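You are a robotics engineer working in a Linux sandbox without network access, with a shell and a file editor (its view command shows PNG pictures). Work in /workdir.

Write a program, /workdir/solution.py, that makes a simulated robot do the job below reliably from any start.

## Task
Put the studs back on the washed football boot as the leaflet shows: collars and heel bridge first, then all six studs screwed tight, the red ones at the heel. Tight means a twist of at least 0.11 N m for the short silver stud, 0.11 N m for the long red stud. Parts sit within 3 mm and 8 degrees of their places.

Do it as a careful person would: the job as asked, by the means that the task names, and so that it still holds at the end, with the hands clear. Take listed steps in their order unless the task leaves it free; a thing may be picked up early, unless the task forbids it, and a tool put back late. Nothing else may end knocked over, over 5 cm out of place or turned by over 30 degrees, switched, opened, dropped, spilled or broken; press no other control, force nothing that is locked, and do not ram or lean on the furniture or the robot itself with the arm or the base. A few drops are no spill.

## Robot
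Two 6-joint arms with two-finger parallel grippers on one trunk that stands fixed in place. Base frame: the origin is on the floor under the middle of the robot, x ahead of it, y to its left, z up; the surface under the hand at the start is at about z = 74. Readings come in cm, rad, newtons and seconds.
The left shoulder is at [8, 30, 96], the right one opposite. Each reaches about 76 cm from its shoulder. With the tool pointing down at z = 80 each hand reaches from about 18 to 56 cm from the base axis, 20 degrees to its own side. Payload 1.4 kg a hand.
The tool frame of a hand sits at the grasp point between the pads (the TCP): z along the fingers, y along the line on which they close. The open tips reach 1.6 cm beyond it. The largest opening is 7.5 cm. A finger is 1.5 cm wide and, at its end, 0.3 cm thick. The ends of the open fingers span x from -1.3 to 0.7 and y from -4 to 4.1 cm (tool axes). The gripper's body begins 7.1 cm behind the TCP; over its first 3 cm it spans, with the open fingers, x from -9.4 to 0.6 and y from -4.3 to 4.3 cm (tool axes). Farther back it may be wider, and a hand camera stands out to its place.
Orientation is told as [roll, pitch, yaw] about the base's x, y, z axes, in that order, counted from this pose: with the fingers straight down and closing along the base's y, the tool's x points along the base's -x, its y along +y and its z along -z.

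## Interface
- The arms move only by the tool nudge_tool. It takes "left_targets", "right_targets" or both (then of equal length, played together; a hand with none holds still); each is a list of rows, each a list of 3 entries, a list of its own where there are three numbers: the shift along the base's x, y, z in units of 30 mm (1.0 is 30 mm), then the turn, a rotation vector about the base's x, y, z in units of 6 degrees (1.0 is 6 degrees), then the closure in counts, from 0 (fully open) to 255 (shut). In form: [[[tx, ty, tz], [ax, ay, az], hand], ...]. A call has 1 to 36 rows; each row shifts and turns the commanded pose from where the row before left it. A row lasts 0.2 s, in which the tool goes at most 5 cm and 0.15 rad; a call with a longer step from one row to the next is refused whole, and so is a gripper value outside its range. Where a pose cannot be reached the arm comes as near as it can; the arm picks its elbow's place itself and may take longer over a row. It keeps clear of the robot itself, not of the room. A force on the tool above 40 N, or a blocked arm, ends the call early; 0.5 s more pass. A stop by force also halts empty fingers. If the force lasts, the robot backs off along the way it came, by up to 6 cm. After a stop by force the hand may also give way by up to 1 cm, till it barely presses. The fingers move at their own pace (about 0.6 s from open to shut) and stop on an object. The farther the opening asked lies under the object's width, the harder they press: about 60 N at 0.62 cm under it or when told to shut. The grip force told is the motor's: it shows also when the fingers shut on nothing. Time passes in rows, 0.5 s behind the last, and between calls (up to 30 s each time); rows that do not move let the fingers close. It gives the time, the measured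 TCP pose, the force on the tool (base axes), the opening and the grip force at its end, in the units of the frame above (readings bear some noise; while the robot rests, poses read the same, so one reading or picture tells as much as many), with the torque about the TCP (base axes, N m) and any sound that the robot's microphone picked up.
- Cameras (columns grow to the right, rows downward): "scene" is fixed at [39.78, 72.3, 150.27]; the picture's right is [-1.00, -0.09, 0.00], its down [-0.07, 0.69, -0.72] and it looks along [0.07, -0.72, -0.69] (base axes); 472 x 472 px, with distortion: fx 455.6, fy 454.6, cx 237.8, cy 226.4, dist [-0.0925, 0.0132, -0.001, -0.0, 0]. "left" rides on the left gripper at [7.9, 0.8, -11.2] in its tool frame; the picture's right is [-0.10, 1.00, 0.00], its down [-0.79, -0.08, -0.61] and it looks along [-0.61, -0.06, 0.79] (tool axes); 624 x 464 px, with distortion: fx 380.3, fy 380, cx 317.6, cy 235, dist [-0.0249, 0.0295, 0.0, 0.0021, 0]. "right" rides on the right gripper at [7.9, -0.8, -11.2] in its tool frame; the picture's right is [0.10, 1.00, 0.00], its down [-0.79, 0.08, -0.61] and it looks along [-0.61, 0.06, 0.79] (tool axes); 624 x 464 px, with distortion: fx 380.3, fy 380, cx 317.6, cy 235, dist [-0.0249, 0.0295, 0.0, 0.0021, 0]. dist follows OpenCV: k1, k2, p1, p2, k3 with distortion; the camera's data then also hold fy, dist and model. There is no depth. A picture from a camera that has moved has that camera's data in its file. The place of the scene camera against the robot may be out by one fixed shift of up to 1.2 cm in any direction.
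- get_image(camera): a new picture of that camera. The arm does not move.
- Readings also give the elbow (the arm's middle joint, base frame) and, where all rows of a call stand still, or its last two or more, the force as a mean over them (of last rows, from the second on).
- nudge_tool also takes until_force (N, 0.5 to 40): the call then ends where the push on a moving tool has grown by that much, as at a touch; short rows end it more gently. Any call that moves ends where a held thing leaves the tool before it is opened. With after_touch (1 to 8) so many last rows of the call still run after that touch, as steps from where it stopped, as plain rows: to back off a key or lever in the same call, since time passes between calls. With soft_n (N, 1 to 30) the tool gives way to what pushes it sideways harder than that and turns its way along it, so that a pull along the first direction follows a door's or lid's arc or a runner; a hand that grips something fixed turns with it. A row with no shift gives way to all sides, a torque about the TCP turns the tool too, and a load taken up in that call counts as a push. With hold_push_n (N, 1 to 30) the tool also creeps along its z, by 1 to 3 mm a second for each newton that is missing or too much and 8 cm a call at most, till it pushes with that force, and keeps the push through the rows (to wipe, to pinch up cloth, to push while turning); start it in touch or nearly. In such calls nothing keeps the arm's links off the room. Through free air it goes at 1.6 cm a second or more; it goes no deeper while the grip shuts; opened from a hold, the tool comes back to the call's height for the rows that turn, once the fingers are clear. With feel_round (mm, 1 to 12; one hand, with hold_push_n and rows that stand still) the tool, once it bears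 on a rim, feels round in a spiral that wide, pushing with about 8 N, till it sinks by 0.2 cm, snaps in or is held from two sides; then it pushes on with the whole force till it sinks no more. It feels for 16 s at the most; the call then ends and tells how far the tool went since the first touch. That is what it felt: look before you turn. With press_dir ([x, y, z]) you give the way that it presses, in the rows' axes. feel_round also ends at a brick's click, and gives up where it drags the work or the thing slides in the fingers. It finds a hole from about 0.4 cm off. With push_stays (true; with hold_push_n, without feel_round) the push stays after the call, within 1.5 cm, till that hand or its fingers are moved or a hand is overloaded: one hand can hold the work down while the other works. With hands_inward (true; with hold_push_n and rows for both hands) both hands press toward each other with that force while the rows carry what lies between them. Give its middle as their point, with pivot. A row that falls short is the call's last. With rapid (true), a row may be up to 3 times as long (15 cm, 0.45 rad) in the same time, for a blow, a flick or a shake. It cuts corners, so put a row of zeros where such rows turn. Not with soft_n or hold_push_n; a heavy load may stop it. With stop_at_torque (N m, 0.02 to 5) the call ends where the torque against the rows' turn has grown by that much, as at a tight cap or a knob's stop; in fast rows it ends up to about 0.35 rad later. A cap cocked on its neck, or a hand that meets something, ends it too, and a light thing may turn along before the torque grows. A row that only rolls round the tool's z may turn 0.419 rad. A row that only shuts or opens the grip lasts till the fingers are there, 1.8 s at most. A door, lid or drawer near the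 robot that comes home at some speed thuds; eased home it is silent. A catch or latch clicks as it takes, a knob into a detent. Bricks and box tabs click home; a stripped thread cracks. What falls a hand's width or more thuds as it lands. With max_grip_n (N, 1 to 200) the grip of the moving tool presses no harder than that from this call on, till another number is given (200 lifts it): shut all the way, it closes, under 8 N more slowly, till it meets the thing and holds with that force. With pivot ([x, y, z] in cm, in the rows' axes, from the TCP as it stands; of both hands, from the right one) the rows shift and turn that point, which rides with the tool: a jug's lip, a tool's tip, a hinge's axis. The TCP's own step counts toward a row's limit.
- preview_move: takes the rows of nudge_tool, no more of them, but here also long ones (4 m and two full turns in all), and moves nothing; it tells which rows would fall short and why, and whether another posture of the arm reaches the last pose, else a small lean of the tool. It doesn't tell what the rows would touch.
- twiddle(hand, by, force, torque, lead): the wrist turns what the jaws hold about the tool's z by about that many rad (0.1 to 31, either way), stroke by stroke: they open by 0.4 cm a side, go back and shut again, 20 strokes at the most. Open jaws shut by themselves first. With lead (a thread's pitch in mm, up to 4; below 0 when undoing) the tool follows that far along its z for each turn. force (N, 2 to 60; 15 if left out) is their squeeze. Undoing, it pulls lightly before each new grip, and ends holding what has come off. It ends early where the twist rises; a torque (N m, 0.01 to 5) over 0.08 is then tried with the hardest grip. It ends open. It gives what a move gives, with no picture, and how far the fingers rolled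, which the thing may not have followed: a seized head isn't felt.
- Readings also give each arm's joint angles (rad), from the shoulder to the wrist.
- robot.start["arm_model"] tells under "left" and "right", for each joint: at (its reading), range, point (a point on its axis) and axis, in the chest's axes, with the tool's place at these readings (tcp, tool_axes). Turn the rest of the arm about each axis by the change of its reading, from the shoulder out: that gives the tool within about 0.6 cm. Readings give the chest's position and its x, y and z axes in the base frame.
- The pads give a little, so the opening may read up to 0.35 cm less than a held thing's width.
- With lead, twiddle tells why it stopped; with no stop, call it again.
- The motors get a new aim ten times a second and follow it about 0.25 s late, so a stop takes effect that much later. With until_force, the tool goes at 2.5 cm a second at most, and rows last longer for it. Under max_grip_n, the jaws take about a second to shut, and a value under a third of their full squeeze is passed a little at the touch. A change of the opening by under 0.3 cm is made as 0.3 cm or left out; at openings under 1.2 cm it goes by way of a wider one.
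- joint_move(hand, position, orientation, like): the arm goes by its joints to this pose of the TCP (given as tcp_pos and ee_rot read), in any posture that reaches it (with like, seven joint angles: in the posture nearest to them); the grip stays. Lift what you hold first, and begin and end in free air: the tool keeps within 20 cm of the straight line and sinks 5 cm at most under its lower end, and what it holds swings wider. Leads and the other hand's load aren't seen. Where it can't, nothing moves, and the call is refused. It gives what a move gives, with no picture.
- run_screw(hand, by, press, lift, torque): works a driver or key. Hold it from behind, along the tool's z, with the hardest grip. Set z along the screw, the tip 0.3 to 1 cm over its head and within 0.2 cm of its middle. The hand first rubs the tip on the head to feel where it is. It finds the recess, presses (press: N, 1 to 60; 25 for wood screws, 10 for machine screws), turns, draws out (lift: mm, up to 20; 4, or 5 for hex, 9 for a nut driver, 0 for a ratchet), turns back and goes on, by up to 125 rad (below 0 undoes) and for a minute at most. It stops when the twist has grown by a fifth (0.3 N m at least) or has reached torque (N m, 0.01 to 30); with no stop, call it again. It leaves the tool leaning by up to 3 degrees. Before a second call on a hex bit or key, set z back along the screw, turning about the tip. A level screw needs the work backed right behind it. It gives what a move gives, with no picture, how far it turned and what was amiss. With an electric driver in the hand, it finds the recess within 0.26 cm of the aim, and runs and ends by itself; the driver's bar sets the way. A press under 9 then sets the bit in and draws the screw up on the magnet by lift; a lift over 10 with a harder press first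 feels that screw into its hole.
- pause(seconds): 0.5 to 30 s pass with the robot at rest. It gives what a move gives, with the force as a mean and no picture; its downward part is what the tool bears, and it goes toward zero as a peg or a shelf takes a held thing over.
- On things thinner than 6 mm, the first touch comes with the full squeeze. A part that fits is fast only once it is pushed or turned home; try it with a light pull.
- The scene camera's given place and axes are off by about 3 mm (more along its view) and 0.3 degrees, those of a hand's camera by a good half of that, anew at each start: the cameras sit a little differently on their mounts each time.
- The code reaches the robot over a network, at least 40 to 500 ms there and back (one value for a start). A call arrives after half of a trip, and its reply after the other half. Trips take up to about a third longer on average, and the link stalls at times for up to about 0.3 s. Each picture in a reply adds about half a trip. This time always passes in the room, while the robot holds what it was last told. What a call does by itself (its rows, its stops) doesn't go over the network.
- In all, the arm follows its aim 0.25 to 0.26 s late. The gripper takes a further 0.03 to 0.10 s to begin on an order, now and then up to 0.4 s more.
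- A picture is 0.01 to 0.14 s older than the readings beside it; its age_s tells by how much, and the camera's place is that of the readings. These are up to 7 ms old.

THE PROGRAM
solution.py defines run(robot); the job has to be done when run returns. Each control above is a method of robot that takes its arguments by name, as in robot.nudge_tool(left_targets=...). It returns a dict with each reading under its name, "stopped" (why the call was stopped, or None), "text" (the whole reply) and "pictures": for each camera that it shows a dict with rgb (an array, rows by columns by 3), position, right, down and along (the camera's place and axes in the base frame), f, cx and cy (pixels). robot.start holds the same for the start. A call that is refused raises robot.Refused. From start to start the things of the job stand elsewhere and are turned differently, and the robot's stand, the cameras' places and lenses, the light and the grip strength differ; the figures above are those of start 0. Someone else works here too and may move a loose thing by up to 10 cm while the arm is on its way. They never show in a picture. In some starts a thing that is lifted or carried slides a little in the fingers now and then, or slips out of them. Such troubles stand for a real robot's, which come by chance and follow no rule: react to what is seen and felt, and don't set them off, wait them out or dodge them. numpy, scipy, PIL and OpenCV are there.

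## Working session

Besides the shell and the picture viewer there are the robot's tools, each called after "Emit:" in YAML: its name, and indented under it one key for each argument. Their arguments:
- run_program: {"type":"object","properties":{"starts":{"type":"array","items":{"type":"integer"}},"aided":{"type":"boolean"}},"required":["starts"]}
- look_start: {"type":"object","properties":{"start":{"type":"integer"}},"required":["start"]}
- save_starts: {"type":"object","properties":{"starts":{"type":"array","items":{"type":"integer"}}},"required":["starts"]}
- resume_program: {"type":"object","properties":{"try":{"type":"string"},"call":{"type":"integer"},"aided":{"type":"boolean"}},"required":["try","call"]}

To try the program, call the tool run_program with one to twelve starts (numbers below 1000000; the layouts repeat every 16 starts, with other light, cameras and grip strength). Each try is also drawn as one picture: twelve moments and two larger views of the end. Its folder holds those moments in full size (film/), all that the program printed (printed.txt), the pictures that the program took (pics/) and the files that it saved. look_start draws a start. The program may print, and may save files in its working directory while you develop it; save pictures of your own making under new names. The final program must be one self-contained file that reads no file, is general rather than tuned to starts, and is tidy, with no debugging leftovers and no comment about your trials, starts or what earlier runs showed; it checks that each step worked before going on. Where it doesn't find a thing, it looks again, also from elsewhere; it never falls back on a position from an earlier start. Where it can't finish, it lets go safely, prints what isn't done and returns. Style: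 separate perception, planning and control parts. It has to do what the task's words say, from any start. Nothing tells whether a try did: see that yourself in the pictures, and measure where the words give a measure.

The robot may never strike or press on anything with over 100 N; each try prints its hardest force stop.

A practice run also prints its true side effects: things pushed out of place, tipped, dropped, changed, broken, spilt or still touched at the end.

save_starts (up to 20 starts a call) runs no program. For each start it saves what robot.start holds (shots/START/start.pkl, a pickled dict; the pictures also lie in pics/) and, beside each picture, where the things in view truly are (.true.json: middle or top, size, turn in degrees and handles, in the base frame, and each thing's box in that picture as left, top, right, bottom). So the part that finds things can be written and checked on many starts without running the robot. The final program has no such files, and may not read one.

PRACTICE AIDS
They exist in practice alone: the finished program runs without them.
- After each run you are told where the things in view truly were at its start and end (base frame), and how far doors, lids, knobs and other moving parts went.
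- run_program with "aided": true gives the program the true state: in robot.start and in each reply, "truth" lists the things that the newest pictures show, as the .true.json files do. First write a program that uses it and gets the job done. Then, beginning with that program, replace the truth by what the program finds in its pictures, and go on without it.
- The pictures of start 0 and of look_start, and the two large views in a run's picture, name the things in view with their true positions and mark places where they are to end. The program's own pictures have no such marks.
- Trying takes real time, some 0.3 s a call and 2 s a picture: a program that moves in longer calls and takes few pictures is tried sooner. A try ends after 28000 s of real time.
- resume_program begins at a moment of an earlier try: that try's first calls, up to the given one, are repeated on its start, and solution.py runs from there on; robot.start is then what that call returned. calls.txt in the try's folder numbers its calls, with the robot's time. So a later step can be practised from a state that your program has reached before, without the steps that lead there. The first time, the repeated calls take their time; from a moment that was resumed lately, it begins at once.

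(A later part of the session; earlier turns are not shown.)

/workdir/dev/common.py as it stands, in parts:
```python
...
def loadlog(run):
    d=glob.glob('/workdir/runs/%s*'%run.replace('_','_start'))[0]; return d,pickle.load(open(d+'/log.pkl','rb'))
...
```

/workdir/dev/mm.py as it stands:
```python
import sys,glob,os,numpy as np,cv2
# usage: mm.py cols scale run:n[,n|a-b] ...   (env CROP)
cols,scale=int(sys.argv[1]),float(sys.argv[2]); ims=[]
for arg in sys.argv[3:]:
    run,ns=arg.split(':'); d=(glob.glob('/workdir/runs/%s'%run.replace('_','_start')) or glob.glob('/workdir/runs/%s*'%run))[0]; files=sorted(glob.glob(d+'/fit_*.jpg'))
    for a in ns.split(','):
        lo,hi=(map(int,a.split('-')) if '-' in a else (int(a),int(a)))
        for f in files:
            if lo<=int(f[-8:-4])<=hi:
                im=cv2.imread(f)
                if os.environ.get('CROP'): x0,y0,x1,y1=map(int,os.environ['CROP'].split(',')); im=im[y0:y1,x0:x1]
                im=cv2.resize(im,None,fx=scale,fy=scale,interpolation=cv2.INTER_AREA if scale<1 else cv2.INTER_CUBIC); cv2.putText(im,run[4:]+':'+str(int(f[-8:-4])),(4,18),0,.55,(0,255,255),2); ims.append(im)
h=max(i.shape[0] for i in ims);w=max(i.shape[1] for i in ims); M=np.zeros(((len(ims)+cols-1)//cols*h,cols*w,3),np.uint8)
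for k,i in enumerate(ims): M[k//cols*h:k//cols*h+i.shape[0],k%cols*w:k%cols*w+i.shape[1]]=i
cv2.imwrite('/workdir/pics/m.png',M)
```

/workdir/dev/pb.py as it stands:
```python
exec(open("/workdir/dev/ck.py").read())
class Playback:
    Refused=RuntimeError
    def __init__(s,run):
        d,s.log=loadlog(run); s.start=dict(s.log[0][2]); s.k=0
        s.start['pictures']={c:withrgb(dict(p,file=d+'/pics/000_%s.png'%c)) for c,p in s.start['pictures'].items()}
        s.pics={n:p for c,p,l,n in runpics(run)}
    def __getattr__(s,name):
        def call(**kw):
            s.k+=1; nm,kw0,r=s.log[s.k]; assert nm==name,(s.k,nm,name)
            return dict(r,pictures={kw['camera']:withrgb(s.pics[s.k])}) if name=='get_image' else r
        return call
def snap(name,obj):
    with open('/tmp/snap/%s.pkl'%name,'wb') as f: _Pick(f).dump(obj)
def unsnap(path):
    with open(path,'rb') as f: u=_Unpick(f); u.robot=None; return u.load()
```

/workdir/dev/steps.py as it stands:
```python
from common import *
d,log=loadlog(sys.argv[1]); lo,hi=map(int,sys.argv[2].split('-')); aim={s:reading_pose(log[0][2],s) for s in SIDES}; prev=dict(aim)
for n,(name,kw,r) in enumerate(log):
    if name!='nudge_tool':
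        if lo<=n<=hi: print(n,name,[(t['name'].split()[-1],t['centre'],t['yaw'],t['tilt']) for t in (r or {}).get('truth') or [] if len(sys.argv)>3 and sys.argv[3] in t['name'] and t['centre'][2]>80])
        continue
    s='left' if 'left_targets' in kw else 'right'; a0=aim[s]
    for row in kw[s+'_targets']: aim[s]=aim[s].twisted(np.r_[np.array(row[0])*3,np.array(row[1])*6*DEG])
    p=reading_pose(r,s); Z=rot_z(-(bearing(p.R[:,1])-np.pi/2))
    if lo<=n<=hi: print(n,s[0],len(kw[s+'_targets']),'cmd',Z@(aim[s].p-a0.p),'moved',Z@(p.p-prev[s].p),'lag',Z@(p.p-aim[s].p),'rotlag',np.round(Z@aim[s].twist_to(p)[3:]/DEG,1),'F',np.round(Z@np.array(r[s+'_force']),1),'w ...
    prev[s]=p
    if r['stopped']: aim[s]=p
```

```bash
cd /workdir; grep -E "MISHAP|choose|refit|took|SETDOWN|shut|started" runs/047_start306/trace.txt | awk '$1<100 || ($1>=259 && $1<470)' | cut -c1-150 | awk '$1<100 || $1>340' | head -70; echo; grep -E "MISHAP|choose|refit|took|SETDOWN|shut|started|lowered|catches" runs/047_start307/trace.txt | awk '$1>=400 && $1<575' | cut -c1-150
```

```text
23 choose 0.97 left collar [52.94 28.21 74.  ] grip [53.57 28.18 75.83] y-183 t40 to [52.37 -7.09 89.29]
25  refit True collar [53.14 29.29 74.  ] h-179
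25 choose 0.97 left collar [53.14 29.29 74.  ] grip [53.78 29.31 75.83] y-179 t40 to [52.33 -7.04 89.35]
27  refit True collar [53.12 29.29 74.  ] h-179
30  refit True collar [53.09 29.3  74.  ] h-179
32  shut l p [52.47 29.32 75.81] lag [0.09 0.06 0.23] F [-2.1  0.9  0.6] w 1.99
33 took 1.99 [ 0.   -0.   -0.03]
53 choose 0.93 left collar [42.87 13.46 74.  ] grip [43.36 12.87 75.78] y-231 t45 to [52.61 -0.99 89.57]
56  refit True collar [42.93 12.53 74.  ] h-254
56 choose 0.86 left collar [42.93 12.53 74.  ] grip [43.14 11.79 75.78] y-254 t45 to [52.52 -0.94 89.57]
59  refit False collar [42.93 12.53 74.  ] h-254
59 MISHAP the collar is not where it was  
66 choose 0.98 right collar [36.32 14.55 74.  ] grip [36.75 14.41 75.89] y-199 t33 to [52.53 -0.95 89.56]
69  refit True collar [36.8  15.13 74.  ] h53
69 choose 0.98 left collar [36.8  15.13 74.  ] grip [36.54 14.77 75.89] y53 t33 to [52.54 -0.94 89.56]
72  refit True collar [36.39 14.71 74.  ] h53
75  refit True collar [36.33 14.69 74.  ] h53
81  shut l p [36.41 14.45 75.89] lag [ 0.29 -0.08  0.16] F [-0.2 -0.1  1.8] w 0.0
81 MISHAP the fingers missed the collar  
87 choose 0.98 left collar [35.57 14.87 74.  ] grip [35.98 14.69 75.89] y-204 t33 to [52.59 -0.8  89.53]
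89  refit True collar [35.52 14.74 74.  ] h-207
89 choose 0.98 left collar [35.52 14.74 74.  ] grip [35.92 14.54 75.89] y-207 t33 to [52.58 -0.8  89.54]
91  refit True collar [35.48 14.78 74.  ] h-207
94  refit True collar [35.47 14.8  74.  ] h-207
96  shut l p [35.03 15.   75.95] lag [ 0.05 -0.09  0.06] F [-1.2  1.   0.7] w 1.95
97 took 1.95 [ 0.01 -0.    0.07]
354 started ([52.8, -1.0, 90.8], -65.0, 0)
354 choose 0.99 right silver stud [ 45.26 -26.14  76.  ] grip [ 44.84 -26.31  77.89] y22 t33 to [47.92 -6.85 90.9 ]
357  refit True silver stud [ 45.04 -26.06  76.  ] h22
357 choose 0.99 right silver stud [ 45.04 -26.06  76.  ] grip [ 44.63 -26.23  77.89] y22 t33 to [47.92 -6.86 90.9 ]
359  refit True silver stud [ 45.07 -26.07  76.  ] h22
362  refit True silver stud [ 45.05 -26.08  76.  ] h22
364  shut r p [ 44.56 -26.13  77.86] lag [-0.    0.03  0.15] F [-1.8  0.2  1.2] w 1.44
369  refit True silver stud [ 45.   -26.13  76.  ] h22
372  refit True silver stud [ 45.  -26.1  76. ] h22
374  shut r p [ 44.5  -26.35  77.79] lag [ 0.06 -0.09  0.05] F [-1.6 -1.3  0.4] w 1.29
375 took 1.29 [-0.13 -0.   -0.02]
396 started ([48.0, -7.0, 90.8], -91.0, 0)
400 choose 0.76 right silver stud [29.3   4.65 74.67] grip [29.59  5.22 75.83] y64 t-3 to [46.54 -0.86 90.89]
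403  refit True silver stud [30.    5.12 74.67] h-174
405  refit False silver stud [30.    5.12 74.67] h-174
405 choose 0.58 right silver stud [30.    5.12 74.67] grip [29.75  5.09 75.81] y6 t-0 to [35.03  3.3  74.67]
408  refit True silver stud [29.94  5.11 74.67] h-170
411  refit True silver stud [29.96  5.11 74.67] h-170
415  shut r p [29.76  5.19 75.9 ] lag [ 0.11 -0.11  0.48] F [ 0.1 -1.7  3.2] w 1.29
416 took 1.29 [ 0.07 -0.    0.09]
432 SETDOWN silver stud [35.03  3.3  74.67] lean 90 ([34.9, 2.6, 75.2], -1.0, 146)
432 choose 0.67 left silver stud [35.28  3.68 74.67] grip [34.9   3.02 75.85] y-120 t-10 to [46.54 -0.85 90.89]
436  refit False silver stud [34.85  2.56 74.67] h-264
438  refit False silver stud [34.85  2.56 74.67] h-264
449 choose 0.99 right silver stud [ 44.94 -26.17  76.  ] grip [ 44.52 -26.34  77.89] y22 t33 to [46.51 -0.83 90.89]

400 lowered [ 0.03 -0.03  0.62] r p [ 46.04 -31.07  92.07] lag [ 0.34 -0.26  1.  ] F [ 0.  -1.   3.1] w 1.48
411 lowered [0.1  0.07 0.7 ] r p [ 45.83 -30.93  92.14] lag [ 0.18 -0.18  0.81] F [ 1.9 -1.6  0.2] w 1.48
414 lowered [0.2  0.08 0.7 ] r p [ 45.94 -30.94  92.14] lag [ 0.34 -0.14  0.99] F [-2.9 -1.7  5. ] w 1.48
426 lowered [ 0.2  -0.04  0.02] r p [ 46.51 -31.16  91.46] lag [ 0.13 -0.18  0.87] F [-4.  -0.3  5.4] w 1.48
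431 catches True r p [ 46.85 -30.41  91.68] lag [-0.05 -0.02 -1.85] F [  4.8  -2.8 -10.2] w 1.48
434 started ([46.6, -31.0, 90.8], 150.0, 0)
434 choose 0.99 right red stud [ 56.21 -51.43  76.  ] grip [ 56.64 -51.57  77.88] y-198 t33 to [ 52.69 -18.5   90.71]
438  refit True red stud [ 56.26 -51.41  76.  ] h-198
438 choose 0.99 right red stud [ 56.26 -51.41  76.  ] grip [ 56.68 -51.54  77.88] y-198 t33 to [ 52.69 -18.5   90.71]
442  refit True red stud [ 56.24 -51.39  76.  ] h-198
445  refit True red stud [ 56.22 -51.38  76.  ] h-198
447  shut r p [ 55.77 -51.12  77.79] lag [ 0.04 -0.2   0.44] F [-1.4  1.4  1.6] w 1.3
448 took 1.3 [-0.11  0.   -0.03]
455 MISHAP forced  
467 lowered [-0.01  0.05  0.11] r p [ 30.15 -15.02  76.67] lag [ 0.06 -0.21  0.84] F [0.4 0.9 3.1] w 1.3
471 SETDOWN red stud [ 29.4  -15.52  74.92] lean 45 ([30.3, -15.3, 74.7], 124.0, 90)
474 choose 0.95 right red stud [ 57.53 -47.    75.98] grip [ 57.95 -47.14  77.87] y-198 t33 to [ 52.69 -18.51  90.71]
476  refit True red stud [ 57.55 -47.    75.99] h-198
476 choose 0.95 right red stud [ 57.55 -47.    75.99] grip [ 57.82 -47.08  77.9 ] y-198 t25 to [ 52.69 -18.51  90.72]
480  refit True red stud [ 57.52 -46.97  75.99] h-198
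483  refit True red stud [ 57.5  -46.97  75.99] h-198
485  shut r p [ 57.3  -46.91  77.82] lag [ 0.06 -0.25  0.53] F [0.4 0.3 1.3] w 1.48
491  refit True red stud [ 57.43 -46.96  75.99] h-198
494  refit True red stud [ 57.44 -46.96  75.99] h-198
496  shut r p [ 57.2  -47.03  77.83] lag [-0.09 -0.31  0.36] F [-3.5  0.9  0.7] w 1.3
497 took 1.3 [-0.01 -0.   -0.08]
511 lowered [ 0.03  0.04 -0.04] r p [ 52.44 -18.51  92.53] lag [0.17 0.03 0.92] F [3.1 1.3 3.8] w 1.27
516 catches True r p [ 52.54 -18.35  92.62] lag [ 0.02  0.06 -1.91] F [-10.5  -5.4 -11.5] w 1.27
519 started ([52.0, -18.2, 91.1], -110.0, 0)
523 choose 0.73 right red stud [ 31.7  -14.88  74.67] grip [ 31.08 -15.39  75.89] y39 t33 to [29.77 -2.99 74.67]
525  refit True red stud [ 30.79 -15.39  74.67] h35
527  refit True red stud [ 30.74 -15.32  74.67] h31
527 choose 0.79 right red stud [ 30.74 -15.32  74.67] grip [ 31.4  -14.93  75.85] y31 t-10 to [ 48.7  -18.47  90.72]
529  refit True red stud [ 30.67 -15.38  74.67] h35
532  refit True red stud [ 30.65 -15.4   74.67] h35
538  shut r p [ 31.33 -14.77  75.93] lag [0.42 0.4  0.59] F [2.  3.1 3.1] w 1.48
539 took 1.48 [ 0.16 -0.    0.1 ]
553 lowered [ 0.1  -0.01  0.56] r p [ 47.6  -18.86  92.2 ] lag [ 0.14 -0.17  0.89] F [-0.4 -0.3  3.6] w 1.48
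556 lowered [-0.05  0.02  0.21] r p [ 47.45 -18.88  91.85] lag [ 0.07 -0.12  0.77] F [1.8 1.1 1.7] w 1.27
561 catches True r p [ 47.65 -17.46  92.  ] lag [-0.05 -0.1  -1.78] F [ 6.5 -0.6 -9.4] w 1.3
564 started ([48.0, -18.2, 91.1], -38.0, 0)
```

```bash
cd /workdir/dev; python steps.py 047_306 69-82; grep " route" ../runs/047_start306/trace.txt | awk '$1>=66 && $1<=90'; cd ..; CROP=170,170,450,400 python dev/mm.py 5 1.3 047_306:69-75,89-94,403-411,436-438; python - <<'E'
import sys; sys.path.insert(0,'/workdir/dev')
from common import *
d,log=loadlog('047_306')
for n in (65,69,72,75,86,89,91):
    r=log[n][2]
    print(n,log[n][0],[(t['centre']) for t in r.get('truth') or [] if 'collar' in t['name'] and t['centre'][0]<40 and t['centre'][1]<17])
E
```

```text
69 get_image []
70 r 25 cmd [ 34.65 -42.16   9.94] moved [ 34.93 -42.09   9.85] lag [ 0.09 -0.04  0.02] rotlag [-0.1 -0.  -0.1] F [1.1 0.3 1.2] w 7.49 
71 l 15 cmd [ 30.7  -21.69 -20.09] moved [ 30.86 -21.7  -20.  ] lag [0.29 0.2  0.01] rotlag [-0.1 -0.2  0.5] F [ 0.2 -0.5  3.3] w 3.9 
72 get_image []
73 l 4 cmd [-0.51 -0.96 -1.53] moved [-0.69 -1.1  -1.45] lag [0.11 0.07 0.08] rotlag [ 0.1 -0.2  0.1] F [-2.   0.7  0.8] w 3.9 
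74 l 4 cmd [ 0.13  0.23 -1.39] moved [ 0.04  0.12 -1.42] lag [ 0.02 -0.04  0.05] rotlag [0.3 0.1 0.1] F [-0.5 -0.2  1.5] w 3.9 
75 get_image []
76 l 2 cmd [ 0.12 -0.23 -0.55] moved [ 0.04 -0.1  -0.53] lag [-0.07  0.09  0.07] rotlag [0.2 0.2 0.1] F [-1.4  0.9  5.1] w 3.9 
77 l 1 cmd [ 0.12 -0.1  -0.03] moved [-0.    0.01 -0.01] lag [-0.19  0.2   0.1 ] rotlag [0.3 0.3 0.3] F [-2.1  0.4  5.5] w 3.9 
78 l 1 cmd [ 0.08 -0.08 -0.02] moved [-0.   -0.04  0.  ] lag [-0.28  0.23  0.11] rotlag [0.3 0.5 0.3] F [-3.4  1.4  6.3] w 3.9 
79 l 1 cmd [ 0.09 -0.04 -0.02] moved [ 0.   -0.01  0.  ] lag [-0.36  0.27  0.13] rotlag [0.4 0.7 0.4] F [-2.6  1.4  5.4] w 3.9 
80 l 1 cmd [ 0.08 -0.04 -0.02] moved [ 0.02 -0.01 -0.03] lag [-0.42  0.29  0.12] rotlag [0.5 0.7 0.2] F [-6.4  2.2  9.5] w 3.9 
81 l 1 cmd [0. 0. 0.] moved [ 0.72 -0.25  0.04] lag [0.29 0.05 0.16] rotlag [ 0.3 -0.6  0.3] F [-0.1 -0.2  1.8] w 0.0 
82 l 1 cmd [-0. -0.  3.] moved [-0.4   0.01  2.72] lag [-0.11  0.05 -0.12] rotlag [0.2 0.4 0.3] F [ 0.3  1.1 -1.6] w 1.01 
66  route l 1 [ 17.47  46.38 100.  ] y55 t4
67  route r 1 [29.5   5.76 90.09] y56 t20
69  route r 1 [ 17.47 -46.38 100.  ] y-55 t4
70  route l 1 [36.4  15.33 79.39] y-27 t33
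82  route l 1 [ 17.47  46.38 100.  ] y55 t4
85  route l 1 [33.75 12.47 90.98] y-31 t10
87  route l 1 [30.57 16.59 87.32] y-27 t10
89  route l 1 [35.12 14.94 79.39] y-27 t33
65 nudge_tool [[36.7, 14.6, 74.5]]
69 get_image [[36.7, 14.6, 74.5]]
72 get_image [[36.7, 14.6, 74.5]]
75 get_image [[36.7, 14.6, 74.5]]
86 nudge_tool [[35.9, 14.8, 74.5]]
89 get_image [[35.9, 14.8, 74.5]]
91 get_image [[35.9, 14.8, 74.5]]
```

View /workdir/pics/m.png

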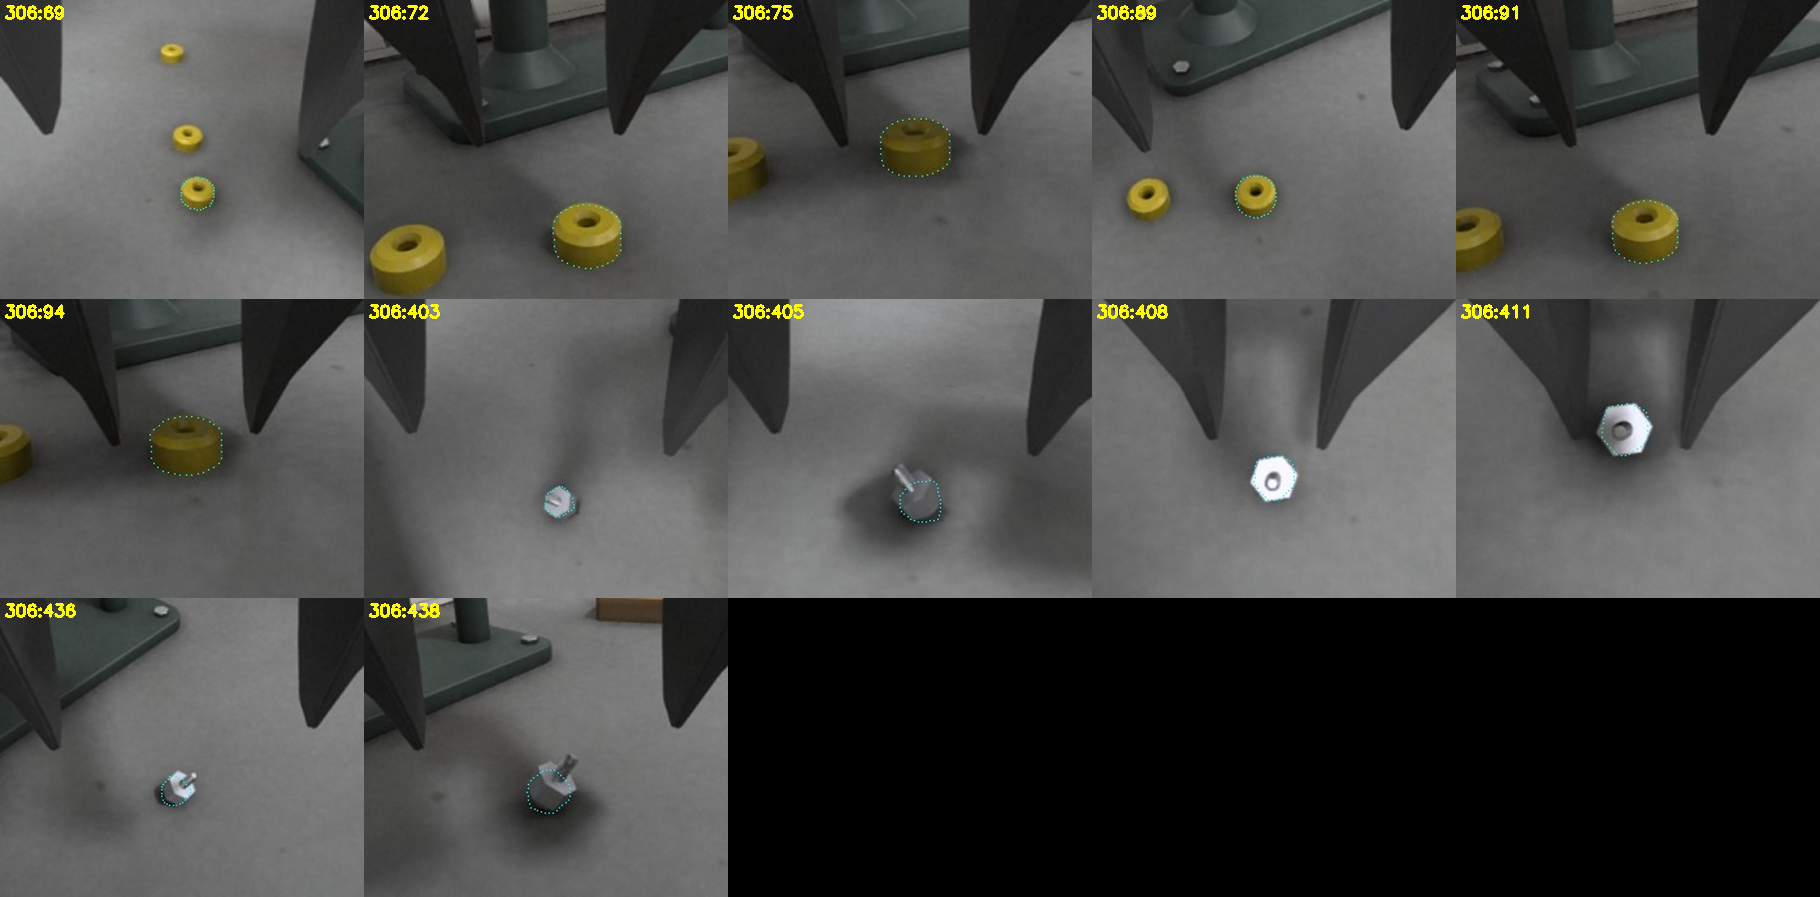

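```bash
cd /workdir/dev; cat t54.py; sed -n '30,80p' common.py; grep -n "resting(\|\.rest(\|TABLE_Z" ../src/[c-j]*.py | cut -c1-170
```

```text
exec(open("/workdir/dev/pb.py").read())
from multiprocessing import Pool
yaws=np.arange(0,360,8)*DEG
def one(f):
    v,a,part,tr=unsnap(f)
    if not tr: return
    p=part.pose.apply(HEX_MIDDLE); true=(tr[0]['yaw']-90)*DEG
    S=np.array([match_stud(v,part.kind,p,[y])[0] for y in yaws])
    u=v.picture.project(v.camera.pose,p)[0]; s=v.picture.focal[0]/np.linalg.norm(v.camera.pose.p-p)
    crop=cv2.resize(cv2.getRectSubPix(v.picture.rgb,(int(4*s),)*2,tuple(u)),(150,150),interpolation=cv2.INTER_CUBIC)
    crop=np.ascontiguousarray(np.clip(crop,0,255).astype(np.uint8))
    for y,c in ((true,(0,255,0)),(yaws[S.argmax()],(255,0,0))):
        d=v.picture.project(v.camera.pose,p+heading(y))[0]-u; d=d/np.linalg.norm(d)
        cv2.line(crop,tuple(np.int32(75+d*(55 if c[1] else 65))),tuple(np.int32(75+d*(65 if c[1] else 75))),c,2)
    return f.split('/')[-2][-3:]+f[-9:-4],'near' if a=='near' else 'far' if a and a[0]>1 else 'last' if a else 'over',S,true,crop,tr[0]
R=[r for r in Pool(8).map(one,sorted(glob.glob('/workdir/runs/040*/snap_*.pkl'))) if r]
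_pickle.dump(R,open('/tmp/t54.pkl','wb'))
G=[]
for r in R:
    if r[1]=='far': G.append([])
    G[-1].append(r)
rows=[]
for g in G:
    true=g[0][3]; e=lambda S:int(wrap(yaws[S.argmax()]-true)/DEG)
    out=[e(r[2]) for r in g],e(g[0][2]+g[1][2]),e(g[0][2]+g[2][2]),e(g[1][2]+g[2][2]),e(sum(r[2] for r in g[:3]))
    if max(map(abs,out[0]))>25:
        print(g[0][0],out,g[0][5]['tilt']); rows.append(np.hstack([r[4] for r in g[:5]]))
cv2.imwrite('/workdir/pics/m.png',np.vstack(rows)[...,::-1])
    im=np.ascontiguousarray(im[::-1,::-1] if flip else im)
    if text: cv2.putText(im,text,(2,12),cv2.FONT_HERSHEY_SIMPLEX,.45,(0,255,255),1)
    return im
def plot(series,w=300,h=260,title=''):
    im=np.full((h,w,3),255,np.uint8); S=[(np.arange(len(s[0])),s[0]) if len(s)==1 else s for s in series]
    X=np.concatenate([s[0] for s in S]);Y=np.concatenate([s[1] for s in S]); x0,x1,y0,y1=X.min(),X.max()+1e-9,Y.min(),Y.max()+1e-9
    f=lambda x,y:(int(35+(x-x0)/(x1-x0)*(w-45)),int(h-20-(y-y0)/(y1-y0)*(h-40)))
    for v in np.linspace(y0,y1,5): cv2.line(im,f(x0,v),f(x1,v),(220,220,220)); cv2.putText(im,'%.3g'%v,(0,f(x0,v)[1]),0,.33,(0,0,0))
    for v in np.linspace(x0,x1,5): cv2.line(im,f(v,y0),f(v,y1),(220,220,220)); cv2.putText(im,'%.3g'%v,(f(v,y0)[0]-10,h-5),0,.33,(0,0,0))
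    for (x,y),c in zip(S,[(220,0,0),(0,150,0),(0,0,255),(200,150,0),(180,0,200),(0,170,200)]*3):
        p=np.array([f(a,b) for a,b in zip(x,y)]); cv2.polylines(im,[p],False,c,1,cv2.LINE_AA)
        for u in p: cv2.circle(im,tuple(u),2,c,-1)
    cv2.putText(im,title,(40,12),0,.4,(0,0,0)); return im
def loadlog(run):
    d=glob.glob('/workdir/runs/%s*'%run.replace('_','_start'))[0]; return d,pickle.load(open(d+'/log.pkl','rb'))
def runpics(run):
    d,log=loadlog(run); files=sorted(glob.glob(d+'/pics/*.png'),key=lambda f:int(os.path.basename(f).split('_')[0])); files=[f for f in files if not os.path.basename(f).startswith('000')]
    files=files[len(files)-sum(name=='get_image' for name,_,_ in log):]
    out=[];n=-1;k=0
    for name,kw,r in log:
        if r is not None: n+=1
        if r and 'left_tcp_pos' in r: last=r
        if name=='get_image':
            out.append((kw['camera'],dict(r['pictures'][kw['camera']],file=files[k]),last,n)); k+=1
    return out
def withrgb(p): return dict(p,rgb=np.array(Image.open(p['file']).convert('RGB')))
../src/e_finding.py:46:    top = TopView(view, [45, 0, TABLE_Z + SEAT_HEIGHT + BOSS.middle[2]], 64, 5, ())
../src/e_finding.py:68:            pose = Pose([origin.real, origin.imag, TABLE_Z + SEAT_HEIGHT], rot_z(np.angle(turn)))
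../src/e_finding.py:83:        return [Pose([*near[:2], TABLE_Z], rot_z(yaw)) @ Pose([behind, aside, 0]) for yaw, behind, aside in guesses]
../src/e_finding.py:127:    top = TopView(view, [*near[:2], TABLE_Z + BLOCK_HEIGHT * 0.6], reach + 8, 4, covers)
../src/e_finding.py:135:            best = Pose([*patch.middle[:2], TABLE_Z], rot_z(angle * DEG + (a < b) * np.pi / 2))
../src/e_finding.py:150:    top = TopView(view, [*near[:2], TABLE_Z + 0.6], reach + 6, 6, covers)
../src/e_finding.py:168:            smear = 1.2 * level_gap(patch.middle, top.eye) / (top.eye[2] - TABLE_Z)
../src/e_finding.py:177:                sightings.append(Sighting(cue.kind, patch.middle * [1, 1, 0] + TABLE_Z * UP, patch.bearing))
../src/e_finding.py:214:        drawn = draw_stud(view, kind, resting(kind, place, yaw) @ Pose(R=rot_z(roll)), pixel - half, 2 * half + 1)
../src/f_room.py:23:        self.put(resting(self.kind, place, yaw), [spread, spread, 0, 0, 0, 0.15 * (self.kind == "bridge")])
../src/f_room.py:136:            part.rest(sighting.place, sighting.bearing, 0.6)
../src/g_planning.py:22:    return pose.p[2] < TABLE_Z + 1.5
../src/g_planning.py:36:        frame = resting(kind, (0, 0), 0).inverse().shifted([-TABLE_Z, 0, 0])
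../src/g_planning.py:80:        gaps = flat[:, 2] - TABLE_Z
../src/g_planning.py:133:            if self.gaps(np.array([[*place[:2], TABLE_Z + 9, 0], [*place[:2], TABLE_Z + 5, 0]])).min() > 4.9:
../src/g_planning.py:135:                    yield resting(kind, place, yaw * DEG)
../src/i_skills.py:84:        points = [point for point in box((27, 41, 55, 69), np.arange(-63, 64, 18), (TABLE_Z,))
../src/i_skills.py:87:        for point in sorted([near * [1, 1, 0] + TABLE_Z * UP, *points], key=lambda point: level_gap(point, near)):
../src/i_skills.py:238:        part.rest(part.pose.p, bearing(spot.R[:, 1]) - np.pi / 2, 0.4)
```

```bash
cd /workdir; ls; wc -l src/*.py; ls runs | tail -30
```

```text
dev
pics
runs
shots
solution.py
src
start0
   195 src/a_geometry.py
   124 src/b_models.py
   148 src/c_vision.py
   282 src/d_belief.py
   217 src/e_finding.py
   168 src/f_room.py
   226 src/g_planning.py
   185 src/h_arm.py
   385 src/i_skills.py
   103 src/j_job.py
  2033 total
045_start243
045_start244
045_start247
045_start249
045_start253
045_start257
045_start261
045_start262
045_start270
045_start278
046_start300
046_start301
046_start302
046_start303
046_start304
046_start305
046_start306
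046_start307
046_start308
046_start309
046_start310
046_start311
047_start301
047_start303
047_start304
047_start306
047_start307
047_start308
047_start310
047_start311
```

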